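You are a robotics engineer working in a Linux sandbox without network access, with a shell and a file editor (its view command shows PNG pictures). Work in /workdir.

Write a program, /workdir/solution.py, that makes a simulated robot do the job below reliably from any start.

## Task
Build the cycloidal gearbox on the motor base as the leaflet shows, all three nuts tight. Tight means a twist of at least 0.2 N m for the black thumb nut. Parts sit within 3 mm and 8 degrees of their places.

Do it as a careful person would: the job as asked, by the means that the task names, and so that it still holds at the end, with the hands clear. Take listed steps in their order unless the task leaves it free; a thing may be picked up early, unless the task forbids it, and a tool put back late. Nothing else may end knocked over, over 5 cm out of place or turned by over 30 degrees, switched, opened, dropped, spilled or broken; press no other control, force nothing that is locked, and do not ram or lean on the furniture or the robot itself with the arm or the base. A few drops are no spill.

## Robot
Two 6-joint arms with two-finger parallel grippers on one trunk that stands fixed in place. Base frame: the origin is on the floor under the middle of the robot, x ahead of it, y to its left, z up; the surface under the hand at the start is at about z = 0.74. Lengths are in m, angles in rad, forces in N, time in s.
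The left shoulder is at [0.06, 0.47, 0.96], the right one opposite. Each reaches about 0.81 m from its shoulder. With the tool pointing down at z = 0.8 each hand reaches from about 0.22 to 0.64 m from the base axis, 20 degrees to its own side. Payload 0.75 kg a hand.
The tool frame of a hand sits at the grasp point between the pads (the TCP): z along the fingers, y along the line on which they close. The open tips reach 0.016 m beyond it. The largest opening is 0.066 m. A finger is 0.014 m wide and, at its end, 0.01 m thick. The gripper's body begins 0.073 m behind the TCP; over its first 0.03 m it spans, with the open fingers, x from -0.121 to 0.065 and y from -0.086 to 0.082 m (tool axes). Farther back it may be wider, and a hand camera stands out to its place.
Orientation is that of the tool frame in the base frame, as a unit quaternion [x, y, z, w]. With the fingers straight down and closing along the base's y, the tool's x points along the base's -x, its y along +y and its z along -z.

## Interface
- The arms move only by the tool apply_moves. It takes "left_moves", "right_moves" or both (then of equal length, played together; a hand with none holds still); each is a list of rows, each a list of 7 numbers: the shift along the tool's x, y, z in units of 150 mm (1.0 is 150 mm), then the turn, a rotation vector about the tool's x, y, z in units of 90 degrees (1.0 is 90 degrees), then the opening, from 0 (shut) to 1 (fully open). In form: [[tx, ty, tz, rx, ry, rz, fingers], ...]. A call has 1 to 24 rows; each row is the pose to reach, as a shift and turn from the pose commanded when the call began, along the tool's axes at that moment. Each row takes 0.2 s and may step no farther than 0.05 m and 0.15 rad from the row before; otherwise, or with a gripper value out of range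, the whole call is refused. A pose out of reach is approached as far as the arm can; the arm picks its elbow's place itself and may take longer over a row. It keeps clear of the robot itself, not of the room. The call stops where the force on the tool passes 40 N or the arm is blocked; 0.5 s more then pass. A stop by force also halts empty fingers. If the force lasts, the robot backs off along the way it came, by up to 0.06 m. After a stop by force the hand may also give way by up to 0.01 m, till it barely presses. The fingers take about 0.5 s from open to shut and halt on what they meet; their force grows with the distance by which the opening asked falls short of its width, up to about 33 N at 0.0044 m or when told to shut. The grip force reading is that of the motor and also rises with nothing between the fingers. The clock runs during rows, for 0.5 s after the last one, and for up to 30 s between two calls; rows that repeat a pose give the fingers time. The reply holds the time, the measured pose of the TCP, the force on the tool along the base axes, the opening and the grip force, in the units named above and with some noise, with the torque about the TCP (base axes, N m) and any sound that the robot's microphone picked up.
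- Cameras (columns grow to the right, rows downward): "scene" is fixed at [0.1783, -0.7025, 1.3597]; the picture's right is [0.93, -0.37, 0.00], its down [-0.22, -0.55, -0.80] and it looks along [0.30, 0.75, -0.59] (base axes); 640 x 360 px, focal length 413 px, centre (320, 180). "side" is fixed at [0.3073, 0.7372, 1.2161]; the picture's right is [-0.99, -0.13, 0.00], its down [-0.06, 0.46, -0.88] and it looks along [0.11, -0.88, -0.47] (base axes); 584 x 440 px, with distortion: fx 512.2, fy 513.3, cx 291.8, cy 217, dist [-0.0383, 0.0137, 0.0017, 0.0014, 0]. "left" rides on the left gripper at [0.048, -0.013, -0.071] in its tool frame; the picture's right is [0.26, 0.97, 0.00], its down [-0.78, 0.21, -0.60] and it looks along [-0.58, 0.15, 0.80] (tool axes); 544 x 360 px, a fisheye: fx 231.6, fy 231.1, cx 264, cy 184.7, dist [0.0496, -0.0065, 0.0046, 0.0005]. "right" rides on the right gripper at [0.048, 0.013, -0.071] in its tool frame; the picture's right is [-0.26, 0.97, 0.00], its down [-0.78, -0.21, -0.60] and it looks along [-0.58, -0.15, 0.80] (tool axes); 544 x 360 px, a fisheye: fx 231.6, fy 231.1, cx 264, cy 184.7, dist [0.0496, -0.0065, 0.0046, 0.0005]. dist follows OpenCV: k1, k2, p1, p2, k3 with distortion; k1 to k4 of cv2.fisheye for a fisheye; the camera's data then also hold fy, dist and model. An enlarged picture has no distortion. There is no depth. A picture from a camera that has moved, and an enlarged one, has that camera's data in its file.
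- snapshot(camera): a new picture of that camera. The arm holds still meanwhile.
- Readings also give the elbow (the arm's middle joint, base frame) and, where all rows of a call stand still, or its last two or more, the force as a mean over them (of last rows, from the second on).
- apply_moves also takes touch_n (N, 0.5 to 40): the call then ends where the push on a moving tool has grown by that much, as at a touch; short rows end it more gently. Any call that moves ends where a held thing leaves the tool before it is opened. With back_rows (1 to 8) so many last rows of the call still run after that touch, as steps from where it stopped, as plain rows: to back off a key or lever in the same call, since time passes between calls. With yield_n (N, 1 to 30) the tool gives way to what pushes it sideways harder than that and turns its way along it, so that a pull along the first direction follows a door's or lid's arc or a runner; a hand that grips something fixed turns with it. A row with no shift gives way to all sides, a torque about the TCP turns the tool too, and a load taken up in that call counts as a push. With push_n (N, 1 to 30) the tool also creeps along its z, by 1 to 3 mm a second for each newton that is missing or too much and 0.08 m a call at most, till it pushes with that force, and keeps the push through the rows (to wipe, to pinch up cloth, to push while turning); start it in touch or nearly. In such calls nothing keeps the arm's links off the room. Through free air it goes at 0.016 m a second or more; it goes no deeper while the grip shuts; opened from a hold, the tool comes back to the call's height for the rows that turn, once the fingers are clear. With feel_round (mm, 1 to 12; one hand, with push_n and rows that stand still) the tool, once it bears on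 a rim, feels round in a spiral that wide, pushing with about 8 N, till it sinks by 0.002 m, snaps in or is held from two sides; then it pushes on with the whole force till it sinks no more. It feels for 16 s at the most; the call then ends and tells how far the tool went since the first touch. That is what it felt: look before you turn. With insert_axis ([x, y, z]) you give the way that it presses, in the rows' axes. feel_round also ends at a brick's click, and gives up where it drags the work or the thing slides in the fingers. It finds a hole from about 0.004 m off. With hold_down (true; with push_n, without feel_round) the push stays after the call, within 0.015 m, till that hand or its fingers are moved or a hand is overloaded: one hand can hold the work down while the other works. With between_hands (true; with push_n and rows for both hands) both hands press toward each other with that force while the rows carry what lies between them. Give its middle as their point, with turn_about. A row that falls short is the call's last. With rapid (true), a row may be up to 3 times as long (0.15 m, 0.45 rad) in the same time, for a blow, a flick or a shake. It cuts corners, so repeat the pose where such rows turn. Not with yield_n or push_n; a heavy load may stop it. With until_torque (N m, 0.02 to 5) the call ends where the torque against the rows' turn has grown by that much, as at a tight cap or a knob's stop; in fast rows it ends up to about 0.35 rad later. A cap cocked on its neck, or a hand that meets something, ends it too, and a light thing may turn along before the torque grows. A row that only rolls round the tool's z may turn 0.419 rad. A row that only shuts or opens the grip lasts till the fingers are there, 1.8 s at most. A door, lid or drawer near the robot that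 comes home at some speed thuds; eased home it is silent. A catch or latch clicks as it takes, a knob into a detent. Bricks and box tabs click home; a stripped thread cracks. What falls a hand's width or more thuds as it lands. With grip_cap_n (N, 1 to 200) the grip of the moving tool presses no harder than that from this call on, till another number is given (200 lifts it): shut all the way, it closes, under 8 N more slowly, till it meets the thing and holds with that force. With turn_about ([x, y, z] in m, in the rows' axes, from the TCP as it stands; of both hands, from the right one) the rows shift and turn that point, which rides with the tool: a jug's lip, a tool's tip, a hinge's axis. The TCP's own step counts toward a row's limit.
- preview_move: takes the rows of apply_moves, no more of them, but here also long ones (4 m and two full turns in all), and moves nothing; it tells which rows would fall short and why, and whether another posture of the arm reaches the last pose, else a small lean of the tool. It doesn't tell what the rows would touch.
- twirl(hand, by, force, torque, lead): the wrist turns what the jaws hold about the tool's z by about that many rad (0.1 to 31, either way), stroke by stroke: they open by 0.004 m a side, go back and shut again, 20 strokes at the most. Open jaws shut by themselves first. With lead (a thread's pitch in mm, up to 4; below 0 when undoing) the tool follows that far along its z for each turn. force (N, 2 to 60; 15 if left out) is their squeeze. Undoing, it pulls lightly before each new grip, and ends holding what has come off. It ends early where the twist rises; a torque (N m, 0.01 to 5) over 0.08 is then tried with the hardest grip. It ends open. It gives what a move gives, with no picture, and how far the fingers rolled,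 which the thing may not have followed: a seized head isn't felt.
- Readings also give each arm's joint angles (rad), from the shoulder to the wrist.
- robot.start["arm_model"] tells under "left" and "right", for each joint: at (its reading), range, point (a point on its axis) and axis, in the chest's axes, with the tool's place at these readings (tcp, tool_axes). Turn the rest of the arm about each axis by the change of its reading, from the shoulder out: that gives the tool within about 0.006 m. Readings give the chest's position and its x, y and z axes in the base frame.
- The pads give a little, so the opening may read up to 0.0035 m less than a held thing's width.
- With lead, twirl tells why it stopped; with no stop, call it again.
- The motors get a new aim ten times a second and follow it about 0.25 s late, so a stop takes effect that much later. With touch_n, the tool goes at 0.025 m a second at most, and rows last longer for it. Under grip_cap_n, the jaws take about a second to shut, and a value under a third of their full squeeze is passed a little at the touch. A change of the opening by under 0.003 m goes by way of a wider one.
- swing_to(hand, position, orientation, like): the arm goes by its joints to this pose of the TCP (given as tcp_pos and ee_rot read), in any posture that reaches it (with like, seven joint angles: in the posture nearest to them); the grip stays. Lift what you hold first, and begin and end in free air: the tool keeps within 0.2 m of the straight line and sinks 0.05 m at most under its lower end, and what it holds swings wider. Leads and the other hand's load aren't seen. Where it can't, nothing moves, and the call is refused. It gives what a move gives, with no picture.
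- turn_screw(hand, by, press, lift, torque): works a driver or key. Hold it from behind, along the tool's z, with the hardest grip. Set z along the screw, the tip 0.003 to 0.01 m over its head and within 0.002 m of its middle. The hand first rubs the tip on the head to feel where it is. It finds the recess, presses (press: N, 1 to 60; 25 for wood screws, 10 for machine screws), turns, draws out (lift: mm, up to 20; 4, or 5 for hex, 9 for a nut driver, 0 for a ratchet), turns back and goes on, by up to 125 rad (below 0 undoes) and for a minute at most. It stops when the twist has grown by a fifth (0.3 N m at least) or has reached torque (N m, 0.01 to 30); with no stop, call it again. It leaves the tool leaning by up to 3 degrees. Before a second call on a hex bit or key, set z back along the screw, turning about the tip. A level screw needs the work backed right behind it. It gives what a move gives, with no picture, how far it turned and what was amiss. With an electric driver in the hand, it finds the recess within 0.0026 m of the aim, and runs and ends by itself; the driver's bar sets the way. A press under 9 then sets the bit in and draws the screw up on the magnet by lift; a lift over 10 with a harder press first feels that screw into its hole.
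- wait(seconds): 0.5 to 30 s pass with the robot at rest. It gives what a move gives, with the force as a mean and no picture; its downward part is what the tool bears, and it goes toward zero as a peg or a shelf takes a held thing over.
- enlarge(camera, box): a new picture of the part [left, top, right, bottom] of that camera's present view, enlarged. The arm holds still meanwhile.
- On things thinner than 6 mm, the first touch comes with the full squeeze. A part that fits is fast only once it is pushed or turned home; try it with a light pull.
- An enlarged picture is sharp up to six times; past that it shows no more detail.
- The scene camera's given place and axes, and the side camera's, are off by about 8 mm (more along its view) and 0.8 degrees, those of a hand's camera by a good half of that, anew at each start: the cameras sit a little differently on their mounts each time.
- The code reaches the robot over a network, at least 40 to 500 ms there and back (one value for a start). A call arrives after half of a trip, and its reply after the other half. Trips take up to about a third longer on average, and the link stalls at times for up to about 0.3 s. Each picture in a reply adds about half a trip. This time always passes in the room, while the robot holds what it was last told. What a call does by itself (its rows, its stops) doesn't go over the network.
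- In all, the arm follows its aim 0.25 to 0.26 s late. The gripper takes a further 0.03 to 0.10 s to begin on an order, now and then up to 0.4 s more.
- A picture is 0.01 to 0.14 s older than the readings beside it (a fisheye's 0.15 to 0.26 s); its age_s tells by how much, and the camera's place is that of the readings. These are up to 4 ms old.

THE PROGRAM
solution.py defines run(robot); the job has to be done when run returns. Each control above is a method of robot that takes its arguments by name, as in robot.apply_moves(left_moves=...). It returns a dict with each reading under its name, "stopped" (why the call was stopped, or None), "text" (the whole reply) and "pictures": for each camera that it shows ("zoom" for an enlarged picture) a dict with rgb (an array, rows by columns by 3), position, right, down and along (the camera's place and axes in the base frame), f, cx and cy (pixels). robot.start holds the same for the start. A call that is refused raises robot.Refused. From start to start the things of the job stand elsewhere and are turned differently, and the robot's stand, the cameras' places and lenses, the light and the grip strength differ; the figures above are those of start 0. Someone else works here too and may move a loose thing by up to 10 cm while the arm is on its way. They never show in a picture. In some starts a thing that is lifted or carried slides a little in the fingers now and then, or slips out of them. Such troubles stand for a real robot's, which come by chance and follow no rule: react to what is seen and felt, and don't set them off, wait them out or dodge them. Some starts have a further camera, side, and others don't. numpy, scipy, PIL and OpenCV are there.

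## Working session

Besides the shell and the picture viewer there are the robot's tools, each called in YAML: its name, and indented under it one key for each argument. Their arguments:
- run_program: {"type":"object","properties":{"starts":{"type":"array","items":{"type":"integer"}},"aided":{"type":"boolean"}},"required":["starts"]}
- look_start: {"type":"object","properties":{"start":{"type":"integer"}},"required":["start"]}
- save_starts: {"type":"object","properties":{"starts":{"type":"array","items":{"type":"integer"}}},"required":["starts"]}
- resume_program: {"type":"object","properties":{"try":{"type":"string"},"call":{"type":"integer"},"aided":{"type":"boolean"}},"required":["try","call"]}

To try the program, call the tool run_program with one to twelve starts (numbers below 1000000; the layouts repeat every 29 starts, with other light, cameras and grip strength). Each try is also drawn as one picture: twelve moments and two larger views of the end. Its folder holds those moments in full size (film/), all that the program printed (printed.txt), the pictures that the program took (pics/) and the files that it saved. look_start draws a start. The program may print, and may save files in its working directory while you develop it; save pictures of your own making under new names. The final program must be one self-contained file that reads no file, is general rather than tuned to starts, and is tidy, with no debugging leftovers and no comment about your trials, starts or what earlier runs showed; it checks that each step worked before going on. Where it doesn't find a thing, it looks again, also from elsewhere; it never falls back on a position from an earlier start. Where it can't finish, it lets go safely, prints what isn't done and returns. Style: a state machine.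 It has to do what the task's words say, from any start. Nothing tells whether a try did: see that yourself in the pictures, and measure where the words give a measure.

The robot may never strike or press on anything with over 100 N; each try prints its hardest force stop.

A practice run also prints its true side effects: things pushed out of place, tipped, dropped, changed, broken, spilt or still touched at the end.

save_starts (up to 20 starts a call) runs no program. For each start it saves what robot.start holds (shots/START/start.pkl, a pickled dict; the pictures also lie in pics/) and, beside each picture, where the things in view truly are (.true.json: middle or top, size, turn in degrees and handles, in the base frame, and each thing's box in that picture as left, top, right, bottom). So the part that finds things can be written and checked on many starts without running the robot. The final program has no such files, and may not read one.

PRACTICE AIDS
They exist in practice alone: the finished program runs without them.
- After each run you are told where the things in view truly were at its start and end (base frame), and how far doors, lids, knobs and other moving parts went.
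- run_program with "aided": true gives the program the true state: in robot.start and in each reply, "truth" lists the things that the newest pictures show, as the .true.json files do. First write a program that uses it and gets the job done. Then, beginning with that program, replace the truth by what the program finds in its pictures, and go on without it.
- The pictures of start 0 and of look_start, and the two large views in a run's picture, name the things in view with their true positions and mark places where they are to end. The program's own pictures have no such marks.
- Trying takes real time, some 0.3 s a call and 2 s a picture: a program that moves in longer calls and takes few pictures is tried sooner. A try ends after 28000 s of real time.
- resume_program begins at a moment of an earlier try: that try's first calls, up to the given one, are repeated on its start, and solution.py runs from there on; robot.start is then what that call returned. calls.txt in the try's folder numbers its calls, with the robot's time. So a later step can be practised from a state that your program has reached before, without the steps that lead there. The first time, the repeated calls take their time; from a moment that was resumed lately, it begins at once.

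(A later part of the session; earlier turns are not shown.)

View /workdir/runs/038_start1/film.png

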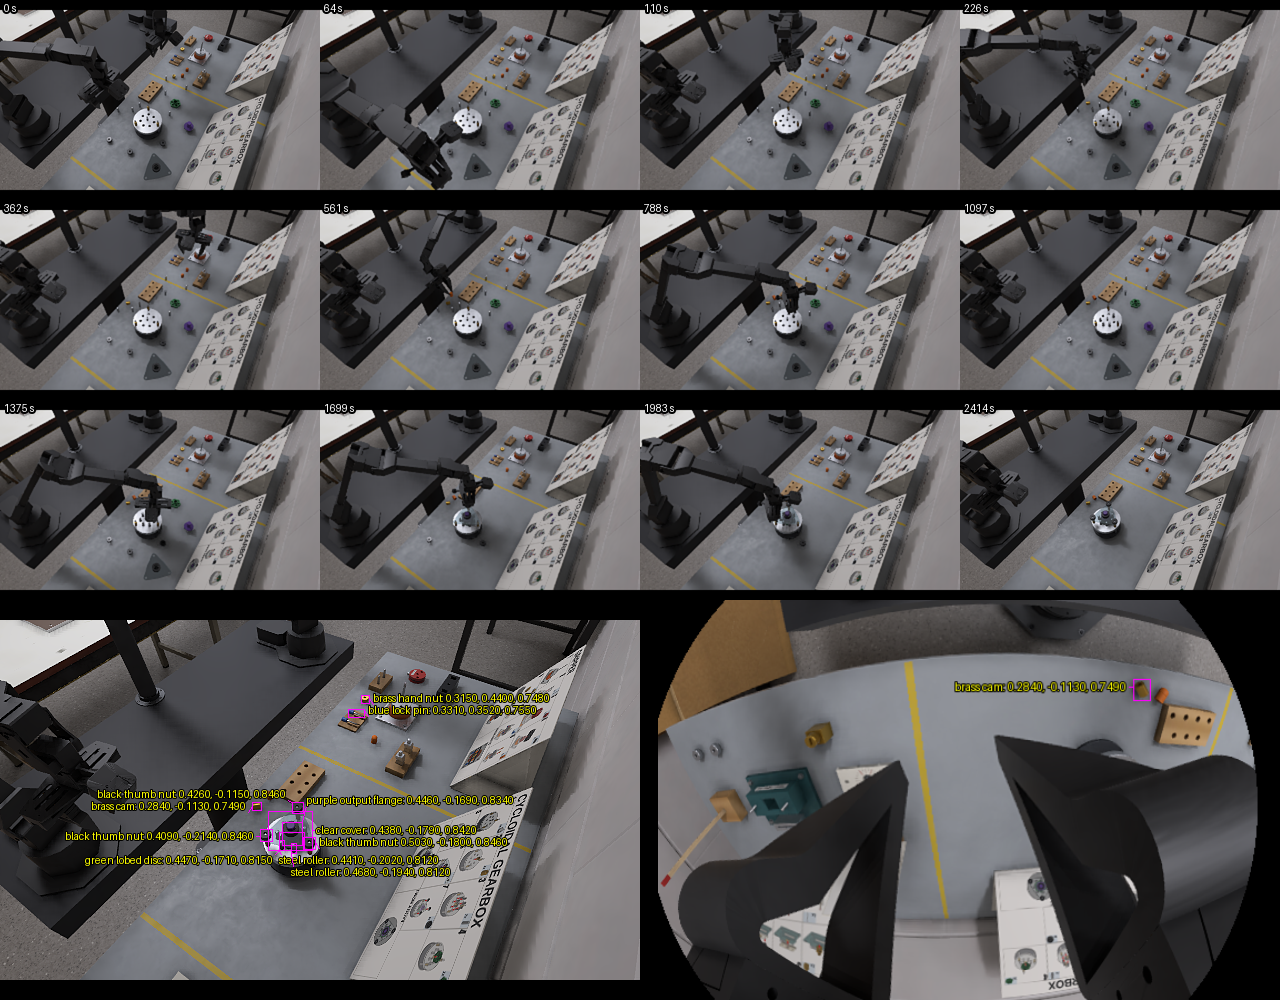

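```bash
cd /workdir; ls; wc -l src/*; cat build.sh; cat src/a_core.py src/d_arm.py
```

```text
D5.pkl
P9.pkl
__pycache__
b1.py
build.sh
cal0.pkl
cal8.pkl
dev.py
devlog.py
ed.py
fit0.py
fr.pkl
fr.py
g1.py
g2.py
g3.py
g4.py
g5.py
g6.py
g7.py
h1.py
h2.py
h3.py
h4.py
h5.py
h6.py
h7.py
h8.py
h9.py
k1.py
k2.py
k3.py
kin.py
lay.py
m1.py
m2.py
m3.py
m4.py
m5.py
m5b.py
m6.py
m6lib.py
m7.py
m8.py
m9.py
mont.py
n1.py
old
past.py
pics
ps5.pkl
q1.py
q2.py
q3.py
q4.py
q5.py
q6.py
q7.py
q8.py
runs
shots
show.py
solution.py
src
start0
sv.py
t2.py
t3.py
tr.py
vis0.py
x1.py
x2.py
x3.py
x3a.py
xlib2.py
y1.py
y2.py
z0.py
z1.py
z2.py
z3.py
  147 src/a_core.py
  258 src/b_vision.py
  189 src/c_shapes.py
  295 src/d_arm.py
  157 src/e_find.py
  186 src/f_plan.py
  442 src/g_job.py
 1674 total
#!/bin/bash
cd /workdir; cat src/[a-h]_*.py devlog.py $1 > solution.py; python3 -m py_compile solution.py
import itertools

import cv2
import numpy as np
from scipy.optimize import least_squares, linear_sum_assignment, minimize
from scipy.spatial import ConvexHull
from scipy.spatial.transform import Rotation

MM = 0.001
UP = np.array([0.0, 0.0, 1.0])
TABLE = 0.74


# ---------------------------------------------------------------- rigid motions

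def turn(vector):
    return cv2.Rodrigues(np.asarray(vector, float))[0]


def turn_of(matrix):
    return Rotation.from_matrix(matrix).as_rotvec()


def rot_y(angle):
    c, s = np.cos(angle), np.sin(angle)
    return np.array([[c, 0, s], [0, 1, 0], [-s, 0, c]])


def rot_z(angle):
    c, s = np.cos(angle), np.sin(angle)
    return np.array([[c, -s, 0], [s, c, 0], [0, 0, 1]])


def polar(radius, angle):
    return np.stack([radius * np.cos(angle), radius * np.sin(angle)], -1)


def wrap(angle, period=2 * np.pi):
    return (angle + period / 2) % period - period / 2


def length(vectors):
    return np.linalg.norm(vectors, axis=-1)


class Pose:
    """A place p and axes R. a @ b chains two poses, a(points) maps points."""

    def __init__(self, p=(0, 0, 0), R=np.eye(3)):
        self.p, self.R = np.array(p, float), R

    def __matmul__(self, other):
        return Pose(self(other.p), self.R @ other.R)

    def __call__(self, points):
        return np.asarray(points) @ self.R.T + self.p

    def inverse(self):
        return Pose(-self.p @ self.R, self.R.T)

    def shifted(self, shift):
        return Pose(self.p + shift, self.R)

    def nudged(self, step):
        """Shifted by step[:3] and turned about its own origin by step[3:], in the outer axes."""
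        return Pose(self.p + step[:3], turn(step[3:]) @ self.R)

    def minus(self, other):
        return np.r_[self.p - other.p, turn_of(self.R @ other.R.T)]

    @property
    def yaw(self):
        return np.arctan2(self.R[1, 0] - self.R[0, 1], self.R[0, 0] + self.R[1, 1])

    @property
    def lean(self):
        return np.arccos(np.clip(self.R[2, 2], -1, 1))


# ---------------------------------------------------------------- kinematics

SIDES = {"left": 1, "right": -1}
UPPER_ARM, FOREARM, HAND = np.array([0.05955, 0, 0.3]), 0.3, 0.1998
ELBOW_BEND = np.arctan2(UPPER_ARM[0], UPPER_ARM[2])
POINTING_DOWN = np.diag([-1.0, 1.0, -1.0])


def chain(shoulder, q):
    """Tool pose, a point on each joint's axis, and the axes."""
    waist = rot_z(q[0])
    upper = waist @ rot_y(q[1])
    fore = upper @ rot_y(q[2])
    rolled = fore @ rot_z(q[3])
    hand = rolled @ rot_y(q[4]) @ rot_z(q[5])
    elbow = shoulder + upper @ UPPER_ARM
    wrist = elbow + fore[:, 2] * FOREARM
    points = np.array([shoulder, shoulder, elbow, wrist, wrist, wrist])
    axes = np.array([UP, upper[:, 1], upper[:, 1], fore[:, 2], rolled[:, 1], hand[:, 2]])
    return Pose(wrist + hand[:, 2] * HAND, hand), points, axes


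def jacobian(shoulder, q):
    tool, points, axes = chain(shoulder, q)
    return np.vstack([np.cross(axes, tool.p - points).T, axes.T])


def solve_joints(shoulder, tool):
    """The elbow-up joint angles for a tool pose, or None where it is out of reach."""
    wrist = tool.p - tool.R[:, 2] * HAND - shoulder
    upper = length(UPPER_ARM)
    cosine = (wrist @ wrist - upper ** 2 - FOREARM ** 2) / (2 * upper * FOREARM)
    if abs(cosine) > 1:
        return None
    bend = np.arccos(cosine)
    waist = np.arctan2(wrist[1], wrist[0])
    lift = (np.arctan2(length(wrist[:2]), wrist[2]) - ELBOW_BEND
            - np.arctan2(FOREARM * np.sin(bend), upper + FOREARM * cosine))
    elbow = bend + ELBOW_BEND
    m = (rot_z(waist) @ rot_y(lift + elbow)).T @ tool.R
    return np.array([waist, lift, elbow, np.arctan2(m[1, 2], m[0, 2]),
                     np.arccos(np.clip(m[2, 2], -1, 1)), np.arctan2(m[2, 1], -m[2, 0])])


def gravity_torques(q):
    """Rough torque of the links' weight at each joint."""
    tool, points, axes = chain(np.zeros(3), q)
    links = ((8, points[2] / 2, 2), (9, (points[2] + points[3]) / 2, 3), (9, points[3] + 0.09 * tool.R[:, 2], 6))
    torques = np.zeros(6)
    for weight, centre, joints in links:
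        arm = centre - points[:joints]
        torques[:joints] += weight * (arm[:, 0] * axes[:joints, 1] - arm[:, 1] * axes[:joints, 0])
    return torques


def leaning(heading, tilt, spin=0.0):
    """Tool axes with the fingers tilted from straight down toward a heading."""
    return rot_z(heading) @ rot_y(-tilt) @ POINTING_DOWN @ rot_z(spin)


def camera_mount(side):
    along = np.array([-0.5772, 0.1532 * side, 0.8021])
    along /= length(along)
    right = np.array([0.2558 * side, 0.9667, 0.0])
    right -= along * (along @ right)
    right /= length(right)
    return Pose([0.0481, -0.01275 * side, -0.0709], np.array([right, np.cross(along, right), along]).T)



# ---------------------------------------------------------------- one arm

class Trouble(Exception):
    """A step did not go as it should."""


class Arm:
    """One arm: its readings, a model of their errors, and moves that allow for joint friction."""

    LOW = np.array([-3.0, -1.75, 0.32, -2.9, 0.1, -2.98])
    HIGH = np.array([3.0, 1.215, 2.9, 2.9, 2.15, 2.98])
    MARGIN = np.array([0.14, 0.025, 0.14, 0.14, 0.1, 0.14])
    # The root's shift and turn, joint offsets, sag under gravity, the camera's shift and turn.
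    ERROR_SPREAD = np.r_[[0.003] * 3, 0.004, 0.004, 0.03, 0.02, 0.02, [0.05] * 3,
                         0.001, 0.002, 0.005, 0.005, [0.006] * 3, [0.008] * 3]
    # How far the command leads a joint whose angle grows or shrinks, and the part that grows with its load.
    LEAD = np.array([[2, -1, 0, 3, 2, 3], [-2, -14, 0, -3, -5, -3]]) / 1000
    LEAD_BY_LOAD = np.array([[0, -0.5, 0, 0, 0, 0], [0, -3.5, -3.0, 0, 0, 0]]) / 1000
    CRUISE = 0.94

    def __init__(self, robot, name):
        self.robot, self.name, self.side = robot, name, SIDES[name]
        self.signs = np.array([-self.side, 1, 1, -self.side, 1, -self.side])
        self.shoulder = np.add(robot.start["chest position"], robot.start["arm_model"][name]["point"][1])
        self.lens = robot.start["pictures"][name]
        self.errors = np.zeros(len(self.ERROR_SPREAD))
        self.sightings = []
        self.opening = 1.0
        self.parked = False
        self.read(robot.start)
        self.aim = self.q.copy()

    # Readings and their errors.

    def read(self, reply):
        """Takes the joint angles from a reply, refined by the more exact reading of the tool's pose."""
        q = np.array(reply[self.name + "_joint angles"])[[0, 1, 3, 4, 5, 6]] * self.signs
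        tool = Pose(reply[self.name + "_tcp_pos"], Rotation.from_quat(reply[self.name + "_ee_rot"]).as_matrix())
        weights = np.repeat([6.0, 0.75], 3)
        slopes = jacobian(self.shoulder, q) * weights[:, None]
        gap = tool.minus(chain(self.shoulder, q)[0]) * weights
        self.q = q + np.linalg.solve(slopes.T @ slopes + np.eye(6), slopes.T @ gap)
        self.width = reply[self.name + "_width"]
        self.torque = np.array(reply[self.name + "_ft_torque"])
        if reply.get("stopped"):
            raise Trouble(reply["stopped"])

    def grips(self, width):
        return abs(self.width + 0.001 - width) < 0.0035

    def twist(self):
        """The twist that resists a clockwise turn of what the hand grips, by the lesser of two readings."""
        axis = self.tool.R[:, 2]
        return min(self.torque[2], self.torque @ axis / axis[2])

    def offsets(self, q, errors):
        return np.r_[0, errors[6:11]] + np.r_[0, errors[11:15], 0] * gravity_torques(q)

    def root(self, errors):
        return Pose(self.shoulder).nudged(errors[:6])

    def tool_at(self, q, errors=None):
        errors = self.errors if errors is None else errors
        return self.root(errors) @ chain(np.zeros(3), q + self.offsets(q, errors))[0]

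    def mount(self, errors=None):
        return camera_mount(self.side).nudged((self.errors if errors is None else errors)[15:])

    @property
    def tool(self):
        return self.tool_at(self.q)

    def joints_for(self, tool):
        """The readings at which the tool truly has this pose, or None where the arm cannot take it."""
        q = solve_joints(np.zeros(3), self.root(self.errors).inverse() @ tool)
        if q is None:
            return None
        q = wrap(q - self.offsets(q, self.errors))
        return q if (q > self.LOW).all() and (q < self.HIGH).all() else None

    def strain(self, tool):
        """How awkward a pose is: without end near a joint's limit or a stretched elbow."""
        q = self.joints_for(tool)
        if q is None or (q < self.LOW + self.MARGIN).any() or (q > self.HIGH - self.MARGIN).any():
            return np.inf
        excess = np.array([q[1] - 1.05, 0.95 - q[2], abs(q[3]), 0.6 - q[4], abs(q[5])])
        return np.maximum(excess, 0) ** 2 @ [30, 3, 0.3, 4, 0.03]

    def heading(self, point):
        return np.arctan2(*(point - self.shoulder)[1::-1])

    def within_reach(self, tool):
        """The joints for this pose, drawn toward the shoulder as far as need be."""
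        inward = -np.r_[polar(1, self.heading(tool.p)), 0]
        for distance in np.arange(0, 0.4, 0.003):
            q = self.joints_for(tool.shifted(inward * distance))
            if q is not None:
                return q
        raise Trouble("the %s arm cannot take a pose" % self.name)

    def note(self, view, fit, landmark):
        """Keeps a sighting of the base, or of the fingers, for the calibration."""
        axes = np.kron(np.eye(2), view.pose.R)
        floor = np.diag(np.repeat([2e-4, 1e-3], 3) ** 2)
        spread = np.linalg.inv(axes.T @ fit.information @ axes + np.eye(6)) + floor
        weights = np.linalg.cholesky(np.linalg.inv(spread)).T
        self.sightings.append((view.q, landmark, view.pose.inverse() @ fit.pose, weights))

    def sighted(self, landmark):
        return sum(sighting[1] == landmark for sighting in self.sightings)

    def misfits(self, errors, base):
        """How far each sighting is from what these errors imply, in its own spreads."""
        camera = self.mount(errors).inverse()
        rows = [errors / self.ERROR_SPREAD]
        for q, landmark, seen, weights in self.sightings:
            thing = self.tool_at(q, errors).inverse() @ base if landmark == "base" else Pose()
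            rows.append(weights @ (camera @ thing).minus(seen))
        return np.concatenate(rows)

    # Pictures.

    def photograph(self, *balls):
        """An enlargement that holds these (centre, radius) balls, or with none the camera's whole view."""
        reply = (self.robot.enlarge(camera=self.name, box=self.frame(balls)) if balls
                 else self.robot.snapshot(camera=self.name))
        picture, = reply["pictures"].values()
        view = View(picture, Pose())
        view.q, view.width = self.q, self.width
        view.turn = turn_of((chain(self.shoulder, self.q)[0] @ camera_mount(self.side)).R.T @ picture_pose(picture).R)
        return self.register(view)

    def register(self, view):
        """Gives a view the pose that the error model now implies, and masks the fingers in it."""
        tool = self.tool_at(view.q)
        view.pose = tool @ self.mount() @ Pose(R=turn(view.turn if length(view.turn) > 0.01 else np.zeros(3)))
        view.covered[:] = 0
        for hull in finger_hulls(view.width):
            view.cover(tool(hull))
        return view

    def frame(self, balls):
        lens = View(self.lens, self.tool @ self.mount())
        points = np.concatenate([centre + radius * np.r_[lens.pose.R.T, -lens.pose.R.T] for centre, radius in balls])
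        pixels = np.clip(lens.project(points), 0, lens.size)
        low, high = pixels.min(0), pixels.max(0)
        half = min(max((high - low).max() / 2 + 3, 35), 150)
        middle = np.clip((low + high) / 2, half, lens.size - half)
        return [int(v) for v in np.r_[middle - half, middle + half]]

    def gaze(self, eye, target, lower=0.0):
        """The tool pose that has the camera at eye and the target just over the gap between the fingertips."""
        ray, gap = np.subtract(target, eye), UP * 0.03 - self.mount().p
        tilt = np.arctan2(length(ray[:2]), -ray[2]) - np.arctan2(-gap[0], gap[2]) + lower
        level = leaning(0, tilt) @ gap
        return self.eye_at(eye, leaning(np.arctan2(ray[1], ray[0]) - np.arctan2(level[1], max(level[0], 0.04)), tilt))

    def eye_at(self, eye, axes):
        return Pose(eye - axes @ self.mount().p, axes)

    # Commands.

    def play(self, steps, openings, **options):
        """Sends poses, given from the commanded one, as the rows of one call."""
        rows = [[*(step[:3] / 0.15), *(step[3:] / (np.pi / 2)), opening] for step, opening in zip(steps, openings)]
        self.parked, self.opening = False, openings[-1]
        self.read(self.robot.apply_moves(**{self.name + "_moves": np.array(rows).tolist()}, **options))

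    def send(self, aims):
        """Plays joint commands, with rows in between where a step would be too long."""
        aims = np.concatenate([self.divide(last, aim) for last, aim in zip([self.aim, *aims], aims)])
        for batch in np.array_split(aims, -(-len(aims) // 22)):
            start = chain(self.shoulder, self.aim)[0].inverse()
            steps = [(start @ chain(self.shoulder, aim)[0]).minus(Pose()) for aim in batch]
            self.play(steps, [self.opening] * len(steps))
            self.aim = batch[-1]

    def divide(self, start, end):
        """The fewest even steps between two joint commands of which none is too long for a row."""
        for count in itertools.count(1):
            aims = np.linspace(start, end, count + 1)
            tools = [chain(self.shoulder, aim)[0] for aim in aims]
            steps = np.array([after.minus(before) for before, after in zip(tools, tools[1:])])
            if length(steps[:, :3]).max() < 0.047 and length(steps[:, 3:]).max() < 0.143:
                return aims[1:]

    def swing(self, tool):
        """Goes through free air by the joints. This also makes the command known."""
        q = self.within_reach(tool)
        read = chain(self.shoulder, q)[0]
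        self.read(self.robot.swing_to(hand=self.name, position=read.p.tolist(),
                                      orientation=Rotation.from_matrix(read.R).as_quat().tolist(),
                                      like=np.insert(q * self.signs, 2, 0.0).tolist()))
        self.aim = q

    def set_width(self, width, force=200):
        self.play([np.zeros(6)], [min(width / SPAN, 1.0)], grip_cap_n=force)

    def roll(self, angle):
        """Turns the last joint alone."""
        count = int(abs(angle) / 0.41) + 1
        self.play([np.r_[0, 0, 0, 0, 0, angle * (k + 1) / count] for k in range(count)], [self.opening] * count)
        self.aim = self.aim + np.eye(6)[5] * angle

    # Moves.

    def leads(self, q):
        return self.LEAD + self.LEAD_BY_LOAD * gravity_torques(q)

    def steady(self):
        """Sets each command midway in its joint's friction, so that the arm does not creep."""
        self.send([self.q + self.leads(self.q).mean(0)])

    def sweep(self, poses):
        """Moves the command as from the first of these tool poses through the others."""
        path = np.array([self.within_reach(pose) for pose in poses])
        self.send(list(path[1:] - path[0] + self.aim))

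    def follow(self, path):
        """Moves through joint readings, each command leading its joint by the friction."""
        path = np.array([self.q, *path])
        ways, anchor, aims = np.full(6, -1), self.q, []
        for k, q in enumerate(path):
            toward = path[max(k, 1)]
            moving = abs(toward - anchor) > 4e-4
            ways, anchor = np.where(moving, toward < anchor, ways), np.where(moving, toward, anchor)
            aims.append(q + np.where(ways < 0, self.aim - self.q, self.leads(q)[ways, range(6)]))
        self.send(aims + aims[-1:])

    def line(self, start, goal, speed):
        """Joint readings along the straight way between two tool poses, at so many m/s."""
        way = goal.minus(start)
        count = int(max(length(way[:3]), length(way[3:]) * 0.15) / (0.2 * speed)) + 1
        return [self.within_reach(start.nudged(way * (k + 1) / count)) for k in range(count)]

    def go(self, *legs):
        """Moves straight through (pose, speed) legs and returns by how much the last pose was missed."""
        path, start = [], self.tool
        for goal, speed in legs:
            path, start = path + self.line(start, goal, speed), goal
        self.follow(path)
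        return self.tool.minus(start)

    def lift(self, height):
        self.go((self.tool.shifted(UP * height), 0.06))

    def travel(self, goal, height=CRUISE):
        """Goes up to a height, across by the joints, and down to a tool pose."""
        def raised(pose):
            return pose.shifted(UP * max(0.0, height - pose.p[2]))

        way = goal.minus(self.tool)
        if length(way[:2]) < 0.012 and length(way[3:]) < 0.2:
            height = max(goal.p[2], self.tool.p[2])
        brake = goal.shifted(UP * np.clip(height - goal.p[2], 0, 0.03))
        for _ in range(2):
            path = self.line(self.tool, raised(self.tool), 0.12)
            end = self.within_reach(raised(goal))
            count = int(max(abs(end - path[-1]) / [0.07, 0.07, 0.08, 0.12, 0.12, 0.13])) + 2
            path += [self.within_reach(raised(self.tool_at(q))) for q in np.linspace(path[-1], end, count)[1:]]
            self.follow(path + self.line(self.tool_at(end), brake, 0.1) + self.line(brake, goal, 0.04))
            miss = self.tool.minus(self.tool_at(self.within_reach(goal)))
            if length(miss[:3] * [1, 1, 0.6]) < 0.009 and length(miss[3:]) < 0.05:
                return
            self.withdraw()
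        raise Trouble("the %s arm does not arrive" % self.name)

    def withdraw(self):
        """Rises straight up without relying on the command, which is unknown after a stop, and resets it."""
        count = max(1, int((self.CRUISE + 0.02 - self.tool.p[2]) / 0.015))
        self.play([np.r_[UP @ self.tool.R * 0.015 * (k + 1), 0, 0, 0] for k in range(count)], [self.opening] * count)
        self.swing(self.tool.shifted(UP * 0.02))

    def rest_pose(self):
        return Pose([0.26, 0.42 * self.side, 1.06], leaning(-0.2 * self.side, 0))

    def park(self):
        if not self.parked:
            self.travel(self.rest_pose(), 1.0)
            self.parked = True


def calibrate(arms, base):
    """Fits the arms' error models and the base's pose to all sightings. Returns that pose."""
    def misfits(x):
        return np.concatenate([arm.misfits(errors, standing(x[:2], x[2]))
                               for arm, errors in zip(arms, np.split(x[3:], len(arms)))])

    x = np.concatenate([base.p[:2], [base.yaw]] + [arm.errors for arm in arms])
    x = least_squares(misfits, x, x_scale=0.01, max_nfev=15).x
    for arm, errors in zip(arms, np.split(x[3:], len(arms))):
        arm.errors = errors
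    return standing(x[:2], x[2])
```

```bash
cd /workdir; cat src/b_vision.py src/c_shapes.py
```

```text
# ---------------------------------------------------------------- pictures

def picture_pose(picture):
    u, _, v = np.linalg.svd(np.array([picture["right"], picture["down"], picture["along"]], float).T)
    return Pose(picture["position"], u @ v)


class View:
    """A picture with its lens and the pose that it was taken from."""

    def __init__(self, picture, pose):
        self.pose = pose
        self.rgb = np.ascontiguousarray(picture["rgb"])
        self.size = np.array(self.rgb.shape[1::-1])
        self.focal = np.array([picture["f"], picture.get("fy") or picture["f"]])
        self.centre = np.array([picture["cx"], picture["cy"]]) - 0.5
        self.fisheye = picture.get("model") == "fisheye"
        self.dist = picture.get("dist")
        self.covered = np.zeros(self.rgb.shape[:2], np.uint8)
        self.blurs = {}

    def tones(self, blur=0.8):
        """The logarithm of the colours, in which an edge is as strong in shade as in light."""
        if blur not in self.blurs:
            self.blurs[blur] = cv2.GaussianBlur(np.log(self.rgb.astype(np.float32) + 12), (0, 0), blur)
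        return self.blurs[blur]

    def project(self, points):
        c = (np.asarray(points) - self.pose.p) @ self.pose.R
        if self.fisheye:
            off = np.maximum(np.hypot(c[..., 0], c[..., 1]), 1e-9)
            angle = np.arctan2(off, c[..., 2])
            bent = angle * np.polyval(np.r_[self.dist[::-1], 1], angle * angle)
            return self.centre + self.focal * c[..., :2] * (bent / off)[..., None]
        return self.centre + self.focal * c[..., :2] / np.maximum(c[..., 2:], 1e-4)

    def scale(self, point):
        """Pixels to the metre at a point."""
        return self.focal[0] / length(point - self.pose.p)

    def sample(self, image, pixels):
        flat = np.clip(pixels, -9, 9999).astype(np.float32).reshape(-1, 2)
        padded = np.resize(flat, (-(-len(flat) // 512), 512, 2))
        values = cv2.remap(image, padded, None, cv2.INTER_LINEAR, borderMode=cv2.BORDER_REPLICATE)
        return values.reshape(-1, *image.shape[2:])[:len(flat)].reshape(pixels.shape[:-1] + image.shape[2:])

    def shows(self, pixels):
        inside = ((pixels > 3) & (pixels < self.size - 4)).all(-1)
        if self.fisheye:
            inside &= length(pixels - self.centre) < 1.13 * self.focal[0]
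        return inside & (self.sample(self.covered, pixels) == 0)

    def cover(self, points, margin=3):
        """Marks the outline of these points as hiding what lies behind it."""
        ahead = (points - self.pose.p) @ self.pose.R[:, 2] > 0.005
        if ahead.sum() > 2:
            hull = cv2.convexHull(np.clip(self.project(points[ahead]), -9999, 9999).astype(np.int32))
            cv2.fillConvexPoly(self.covered, hull, 255)
            cv2.polylines(self.covered, [hull], True, 255, 2 * margin)


# ---------------------------------------------------------------- shapes made of edges

def hidden(points, eye, solids):
    """Which points an upright cylinder (x, y, radius, foot, top) hides from the eye."""
    if not len(solids):
        return np.zeros(len(points), bool)
    solids = np.asarray(solids)[:, None]
    ray = eye - points
    rise = np.where(abs(ray[:, 2]) < 1e-9, 1e-9, ray[:, 2])
    a, b = (np.clip((solids[..., k] - points[:, 2]) / rise, 0, 1) for k in (3, 4))
    low, high = np.minimum(a, b), np.maximum(a, b)
    gap = solids[..., :2] - points[:, :2]
    nearest = np.clip((gap * ray[:, :2]).sum(-1) / ((ray[:, :2] ** 2).sum(-1) + 1e-12), low, high)
    return ((high > low + 1e-6) & (length(gap - nearest[..., None] * ray[:, :2]) < solids[..., 2])).any(0)


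def placed(cylinders, pose):
    """Upright cylinders, moved to a pose."""
    return [np.r_[pose([x, y, 0])[:2], radius, pose.p[2] + foot, pose.p[2] + top] for x, y, radius, foot, top in cylinders]


class Shape:
    """The creases and round walls of a thing. It is described in mm and kept in m."""

    def __init__(self, spacing=1.2):
        self.spacing = spacing
        self.creases = np.zeros((0, 4, 3))
        self.walls = []
        self.solids = []

    def add(self, points, tangents, face, other_face):
        rows = np.stack(np.broadcast_arrays(points * MM, tangents, face, other_face), 1)
        self.creases = np.concatenate([self.creases, rows])
        return self

    def turned(self, profile, at=(0, 0), arc=(0, 2 * np.pi)):
        """A lathe profile of (radius, height), up the outside and inward. Its ends are no edges."""
        profile = np.array(profile, float)
        steps = np.diff(profile, axis=0)
        normals = steps[:, ::-1] * [1, -1] / length(steps)[:, None]
        for k, (radius, z) in enumerate(profile[1:-1]):
            count = max(10, int((arc[1] - arc[0]) * radius / self.spacing))
            out = np.c_[polar(1, arc[0] + (np.arange(count) + 0.5) * (arc[1] - arc[0]) / count), np.zeros(count)]
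            self.add(out * radius + [*at, z], np.cross(UP, out), *(out * n[0] + UP * n[1] for n in normals[k:k + 2]))
        for (r0, z0), (r1, z1) in zip(profile, profile[1:]):
            if r0 == r1 and z1 > z0:
                self.walls.append(np.array([*at, r0, z0, z1]) * MM)
                self.solid(at, r0, z0, z1)
        return self

    def solid(self, at, radius, foot, top):
        self.solids.append(np.array([*at, radius - 0.3, foot + 0.2, top - 0.2]) * MM)
        return self

    def line(self, a, b, face, other_face):
        a, b = np.array(a, float), np.array(b, float)
        count = max(1, int(length(b - a) / self.spacing))
        share = (np.arange(count)[:, None] + 0.5) / count
        return self.add(a + share * (b - a), (b - a) / length(b - a), face, other_face)

    def prism(self, outline, foot, top, upright_edges=False):
        """An anticlockwise outline, drawn up from foot to top."""
        ahead = np.roll(outline, -1, 0)
        faces = np.cross(np.c_[ahead - outline, np.zeros(len(outline))], UP)
        faces /= length(faces)[:, None]
        for k, (a, b) in enumerate(zip(outline, ahead)):
            self.line([*a, foot], [*b, foot], faces[k], -UP).line([*a, top], [*b, top], faces[k], UP)
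            if upright_edges:
                self.line([*a, foot + 1], [*a, top - 1], faces[k], faces[k - 1])
        return self

    def include(self, other, pose):
        """Takes in another shape that stands upright at a pose."""
        creases = other.creases @ pose.R.T
        creases[:, 0] += pose.p
        self.creases = np.concatenate([self.creases, creases])
        self.walls += placed(other.walls, pose)
        self.solids += placed(other.solids, pose)
        return self

    def edges(self, eye):
        """Points on the edges seen from the eye, their tangents, and a number for each."""
        points, tangents = self.creases[:, 0], self.creases[:, 1]
        ray = eye - points
        seen = (self.creases[:, 2:] * ray[:, None]).sum(-1).max(1) > 0.08 * length(ray)
        for x, y, radius, foot, top in self.walls:
            toward = eye[:2] - [x, y]
            count = max(1, int((top - foot) / MM / self.spacing))
            heights = foot + (np.arange(count) + 0.5) / count * (top - foot)
            for sign in (1, -1):
                angle = np.arctan2(toward[1], toward[0]) + sign * np.arccos(min(radius / length(toward), 1))
                points = np.r_[points, np.c_[np.tile([x, y] + polar(radius, angle), (count, 1)), heights]]
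                tangents = np.r_[tangents, np.tile(UP, (count, 1))]
                seen = np.r_[seen, np.full(count, length(toward) > 1.5 * radius)]
        numbers = np.nonzero(seen)[0]
        numbers = numbers[~hidden(points[numbers], eye, self.solids)]
        return points[numbers], tangents[numbers], numbers


# ---------------------------------------------------------------- fitting shapes to pictures

def outline_in(view, shape, pose, solids=()):
    """Where the shape's visible edges fall in a view: points, pixels, normals and numbers."""
    points, tangents, numbers = shape.edges(pose.inverse()(view.pose.p))
    points = pose(points)
    pixels = view.project(points)
    along = view.project(points + 1e-4 * tangents @ pose.R.T) - pixels
    normals = along[:, ::-1] * [-1, 1] / np.maximum(length(along), 1e-9)[:, None]
    keep = ~hidden(points, view.pose.p, solids)
    if len(points):
        keep &= view.shows(pixels)
    return points[keep], pixels[keep], normals[keep], numbers[keep]


def edges_across(view, pixels, normals, reach, count=5):
    """The strongest edges along each normal: their distances in pixels and their weights."""
    steps = np.arange(-reach - 1, reach + 1.01, 0.5)
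    lanes = np.array([-1.5, 0, 1.5])[:, None, None, None] * (normals[:, ::-1] * [-1, 1])[:, None]
    profile = view.sample(view.tones(), pixels[:, None] + steps[:, None] * normals[:, None] + lanes).mean(0)
    slope = np.sqrt(((profile[:, 2:] - profile[:, :-2]) ** 2).mean(-1))
    before, here, after = slope[:, :-2], slope[:, 1:-1], slope[:, 2:]
    places = steps[2:-2] + 0.25 * np.clip((before - after) / np.minimum(before - 2 * here + after, -1e-9), -1, 1)
    peaks = here * ((here >= before) & (here > after))
    best = np.argsort(-peaks, 1)[:, :count]
    peaks = np.take_along_axis(peaks, best, 1)
    weights = peaks ** 3 / (peaks ** 3 + 0.015 ** 3) * np.sqrt(np.minimum(peaks / 0.08, 1))
    return np.take_along_axis(places, best, 1), weights


class Fit:
    """A shape's pose refined on the edges in some views, from a guess with known spreads.

    score is the share of the visible edges that were found, information what they tell of the pose."""

    def __init__(self, shape, views, guess, spread, widths=(1.5, 0.8, 0.4, 0.2), solids=()):
        self.pose, self.score, self.count, self.information = guess, 0.0, 0, np.zeros((6, 6))
        prior = np.diag(1 / np.square(spread)) if np.ndim(spread) == 1 else spread
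        for width in widths:
            rows = [row for view in views for row in self.measure(view, shape, width * MM, solids)]
            if not rows:
                return
            slopes, places, weights, sigmas = (np.concatenate(column) for column in zip(*rows))
            drift, step = self.pose.minus(guess), np.zeros(6)
            for _ in range(12):
                belief = weights * np.exp(-0.5 * ((places - (slopes @ step)[:, None]) / sigmas[:, None]) ** 2)
                belief /= belief.sum(1, keepdims=True) + 0.1
                scaled = slopes / (2 * sigmas[:, None]) ** 2
                self.information = (scaled * belief.sum(1)[:, None]).T @ slopes
                step = np.linalg.solve(self.information + prior, scaled.T @ (belief * places).sum(1) - prior @ drift)
            self.pose = self.pose.nudged(step)
            self.score, self.count = belief.sum(1).mean(), len(belief)

    def measure(self, view, shape, width, solids):
        points, pixels, normals, _ = outline_in(view, shape, self.pose, solids)
        if len(points) >= 4:
            sigma = max(0.6, width * view.scale(self.pose.p))
            places, weights = edges_across(view, pixels, normals, int(3 * sigma) + 2)
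            shifts = np.stack([((view.project(points + 1e-5 * axis) - pixels) * normals).sum(1) / 1e-5
                               for axis in np.eye(3)], 1)
            yield np.c_[shifts, np.cross(points - self.pose.p, shifts)], places, weights, np.full(len(points), sigma)


def edge_votes(view, shape, pose, shifts, width, solids=(), most=150):
    """For each shift of the pose: the sum of edge strength under the shape's edges, and their count."""
    points, _, normals, _ = outline_in(view, shape, pose, solids)
    if len(points) < 4:
        return np.zeros(len(shifts)), np.zeros(len(shifts))
    pick = np.unique(np.linspace(0, len(points) - 1, most).astype(int))
    blur = round(float(np.clip(width * view.scale(pose.p), 0.8, 6)) * 2) / 2
    pixels = view.project(points[pick] + shifts[:, None])
    across = normals[pick] * blur
    tones = view.tones(blur)
    rise = view.sample(tones, pixels + across) - view.sample(tones, pixels - across)
    run = view.sample(tones, pixels + across[:, ::-1] * [-1, 1]) - view.sample(tones, pixels - across[:, ::-1] * [-1, 1])
    rise, run = (rise ** 2).mean(-1), (run ** 2).mean(-1)
    shown = view.shows(pixels)
    return ((rise - run) / (rise + run + 0.04 ** 2) * shown).sum(1), shown.sum(1)


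def grid(reach, step):
    """Level shifts that fill a disc."""
    line = np.arange(-int(reach / step), int(reach / step) + 1) * step
    shifts = np.stack(np.meshgrid(line, line, [0.0]), -1).reshape(-1, 3)
    return shifts[length(shifts) <= reach + 1e-9]


def scan(shape, views, poses, shifts, width, solids=()):
    """The best of the poses under each of the shifts, and its score."""
    best = (-1.0, poses[0])
    for pose in poses:
        votes, counts = np.sum([edge_votes(view, shape, pose, shifts, width, solids) for view in views], 0)
        scores = votes / (np.maximum(counts, 0.7 * counts.max()) + 5)
        if scores.max() > best[0]:
            best = (scores.max(), pose.shifted(shifts[scores.argmax()]))
    return best[1], best[0]


# ---------------------------------------------------------------- the gearbox (mm)

PLATE = 0.064
HOLES = polar(33.0, np.arange(7) * 2 * np.pi / 7 - np.pi / 2)
POSTS = polar(58.0, np.arange(3) * 2 * np.pi / 3)
LOBES = np.arange(6) * np.pi / 3
ECCENTRIC = 2.0
ALWAYS = np.array([1.0, 0.0, -1.0])


def base_shape():
    shape = Shape(2.0).turned([(0, -13.7), (68.2, -13.7), (68.2, -0.6), (67.6, 0), (0, 0)])
    shape.turned([(0, -63.6), (68, -63.6), (68, -63)])
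    for hole in HOLES:
        shape.turned([(8, 0), (6.35, 0), (5.15, -1.4), (5.15, -9)], hole)
    for post in POSTS:
        shape.prism(post + polar(5.9, LOBES), 0, 27.5, upright_edges=True).solid(post, 5.3, 0, 27.5)
        shape.turned([(2.9, 29), (2.9, 45)], post)
    return shape.turned([(4, 1), (4, 15)]).turned([(2.3, 18), (2.3, 29)])


def roller_shape():
    return Shape(0.8).turned([(3.75, 0), (4.97, 1.3), (4.97, 35.7), (3.75, 37), (0, 37)])


def cam_shape():
    """The flat of its bore faces +x, and the bore is shifted that way."""
    shape = Shape(0.6).turned([(8, 0), (8.9, 1), (8.9, 20.9), (7.9, 22), (0, 22)])
    corner = np.arccos(3.4 / 5.25)
    ends = polar(5.25, np.array([-corner, corner])) + [ECCENTRIC, 0]
    shape.turned([(7, 22), (5.25, 22), (0, 21)], (ECCENTRIC, 0), (corner, 2 * np.pi - corner))
    return shape.line([*ends[0], 22], [*ends[1], 22], UP, UP)


def disc_shape():
    """A lobe points along +x."""
    angles = np.arange(144) * np.pi / 72
    shape = Shape().prism(polar(27.4 + 1.96 * np.cos(6 * angles) - 0.24 * np.cos(12 * angles), angles), 0.7, 9.7)
    shape.solid((0, 0), 25, 0, 10).turned([(13, 10), (11.9, 10), (11.9, 21.8), (9.3, 21.8), (9.3, 15)])
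    for hole in polar(18.5, LOBES):
        shape.turned([(9, 9.7), (4.95, 9.7), (4.95, 5)], hole)
    return shape


def flange_shape():
    """A pin stands on +x."""
    shape = Shape().turned([(0, 20.7), (23, 20.7), (23, 24.7), (9.95, 25), (9.95, 54.5), (8.5, 56), (0, 56)])
    for pin in polar(18.5, LOBES):
        shape.turned([(1.5, 0), (2.5, 1), (2.5, 20.5)], pin)
    return shape


def cover_shape():
    """A corner points along +x. The plate is clear, so that its lower edges show all round."""
    outline = []
    for post in POSTS:
        heading = np.arctan2(post[1], post[0])
        outline += [*(post + polar(9.7, heading + np.linspace(-0.95, 0.95, 9))), polar(41.9, heading + np.pi / 3)]
    shape = Shape(1.5).prism(np.array(outline), 0, 6)
    shape.creases[:, 3] = UP
    for post in POSTS:
        shape.turned([(9, 6), (3.6, 6), (3.6, 2)], post).turned([(9, 0), (5.3, 0), (0, 0)], post)
    return shape.turned([(30, 6), (17.8, 6), (17.8, 19.6), (10.8, 20), (10.8, 6)])


def nut_shape():
    return Shape(0.8).turned([(0, 0.4), (7.4, 0.4), (7.4, 6.8), (12.8, 6.8), (12.8, 16.2), (3.3, 16.6), (3.3, 10)])


def rings(drums, spacing=0.007):
    """Points on the tops and sides of upright cylinders."""
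    points = []
    for x, y, radius, foot, top in drums:
        for r in np.arange(radius, 0, -0.012):
            count = int(2 * np.pi * r / spacing) + 4
            ring = [x, y] + polar(r, np.arange(count) * 2 * np.pi / count)
            heights = np.linspace(top, foot, int((top - foot) / spacing) + 2)[:5] if r == radius else [top]
            points += [np.c_[ring, np.full(count, z)] for z in heights]
    return np.concatenate(points)


class Kind:
    """A kind of part. Given in mm: its bulk as upright cylinders, and where the fingertips grip it.

    symmetry is how many of its turns look alike, 0 for a round part. tint is its tone less the table's, and
    clarity the least strength of its edges from afar."""

    def __init__(self, name, shape, drums, grip_radius, grip_height, symmetry, tint, clarity):
        self.name, self.shape, self.symmetry = name, shape, symmetry
        self.tint, self.clarity = np.array(tint), clarity
        self.points = rings(np.array(drums) * MM)
        self.radius, self.height = length(self.points[:, :2]).max(), self.points[:, 2].max()
        self.grip_width, self.grip_height = 2 * grip_radius * MM, grip_height * MM
        self.size = max(self.radius, self.height / 2)

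    def middle(self, pose):
        return pose(UP * self.height / 2)

    def spins(self, step):
        """Turns about its axis that show it in every way."""
        return [Pose(R=rot_z(angle)) for angle in np.arange(0, 2 * np.pi / (self.symmetry or 1000), step)]


BASE = base_shape()
BASE_DRUMS = np.array([(0, 0, 68, -PLATE / MM, 0), (0, 0, 4, 0, 31)]
                      + [(*post, radius, 0, top) for post in POSTS for radius, top in ((6, 28), (3, 47))]) * MM
COVER_DRUMS = ([(0, 0, 42, 0, 6), (0, 0, 18, 6, 20)]
               + [(*post * share, radius, 0, 6) for post in POSTS for share, radius in ((0.65, 22), (1, 10))])
CAM = Kind("cam", cam_shape(), [(0, 0, 9, 0, 22)], 9, 11, 1, (-0.35, -0.55, -1.2), 0.56)
ROLLER = Kind("roller", roller_shape(), [(0, 0, 5, 0, 37)], 5, 24, 0, (-0.33, -0.33, -0.33), 0.29)
DISC = Kind("disc", disc_shape(), [(0, 0, 29.3, 0, 10), (0, 0, 12, 10, 22)], 12, 13.5, 6, (-1.1, -0.5, -0.9), 0.48)
FLANGE = Kind("flange", flange_shape(), [(0, 0, 23, 0, 25), (0, 0, 10, 25, 56)], 10, 41, 6, (-0.55, -0.9, -0.2), 0.3)
COVER = Kind("cover", cover_shape(), COVER_DRUMS, 18, 10, 3, (-1.0, -1.0, -1.0), 0.32)
NUT = Kind("nut", nut_shape(), [(0, 0, 13, 0, 16.5)], 13, 8, 0, (-1.0, -1.0, -1.0), 0.6)
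KINDS = (COVER, DISC, FLANGE, CAM, NUT, ROLLER)


class Thing:
    """A part at a pose."""

    def __init__(self, kind, pose):
        self.kind, self.pose = kind, pose

    def points(self):
        return self.pose(self.kind.points)

    def ball(self, margin):
        return self.kind.middle(self.pose), self.kind.size + margin


class Seat:
    """Where a part belongs on the base. Given in mm: the height at which it first meets something, and from how
    far above its place it drops in by itself."""

    def __init__(self, kind, place, height, entry, drop=2.5, yaw=0.0):
        self.kind, self.entry, self.drop = kind, entry * MM, drop * MM
        self.pose = Pose(np.r_[place, height] * MM, rot_z(yaw))


def leaflet_steps():
    """The seats in the leaflet's order. Within a step the order is free."""
    return [[Seat(CAM, (0, -ECCENTRIC), 0, 31, yaw=np.pi / 2)],
            [Seat(ROLLER, hole, -10, 0, drop=5.5) for hole in HOLES],
            [Seat(DISC, (0, -ECCENTRIC), 0, 27)],
            [Seat(FLANGE, (0, 0), 2, 22)],
            [Seat(COVER, (0, 0), 28, 58)],
            [Seat(NUT, post, 40, 47) for post in POSTS]]


# In m: a tight nut's height over the base, and its thread's pitch.
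NUT_HOME, NUT_PITCH = 0.034, 0.001


def standing(place, yaw):
    """The pose of a base that stands on the table."""
    return Pose([place[0], place[1], TABLE + PLATE], rot_z(yaw))


# ---------------------------------------------------------------- the gripper (mm, tool axes)

TIP = np.array([2.0, 0.0, 16.0])
SPAN = 0.066


def finger_section(depth, width, side):
    """The corners of a finger's cross-section, so far behind its tip."""
    back, front = -2.5 - 0.334 * depth, 7.6 + 0.204 * depth
    inner, outer = width / MM / 2 + 0.09 * depth, width / MM / 2 + 1.7 + 0.428 * depth
    return np.array([[x, side * y, TIP[2] - depth] for x in (back, front) for y in (inner, outer)])


def fingers_shape(width):
    shape = Shape(1.0)
    for side in (1, -1):
        tip, root = finger_section(0, width, side), finger_section(30, width, side)
        for a, b in ((tip[0], tip[2]), (tip[0], root[0]), (tip[3], root[3])):
            shape.line(a, b, ALWAYS, ALWAYS)
    return shape


def finger_hulls(width):
    """Convex pieces, in m, that together hold both fingers."""
    for side in (1, -1):
        yield np.r_[finger_section(0, width, side), finger_section(50, width, side)] * MM
        inner, outer = side * (width / MM / 2 + 4), side * (width / MM / 2 + 25)
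        yield np.array([[x, y, z] for x, z in ((-20, -32), (19, -32), (31, -43), (31, -53), (21, -72), (-21, -72), (-28, -50))
                        for y in (inner, outer)]) * MM
```

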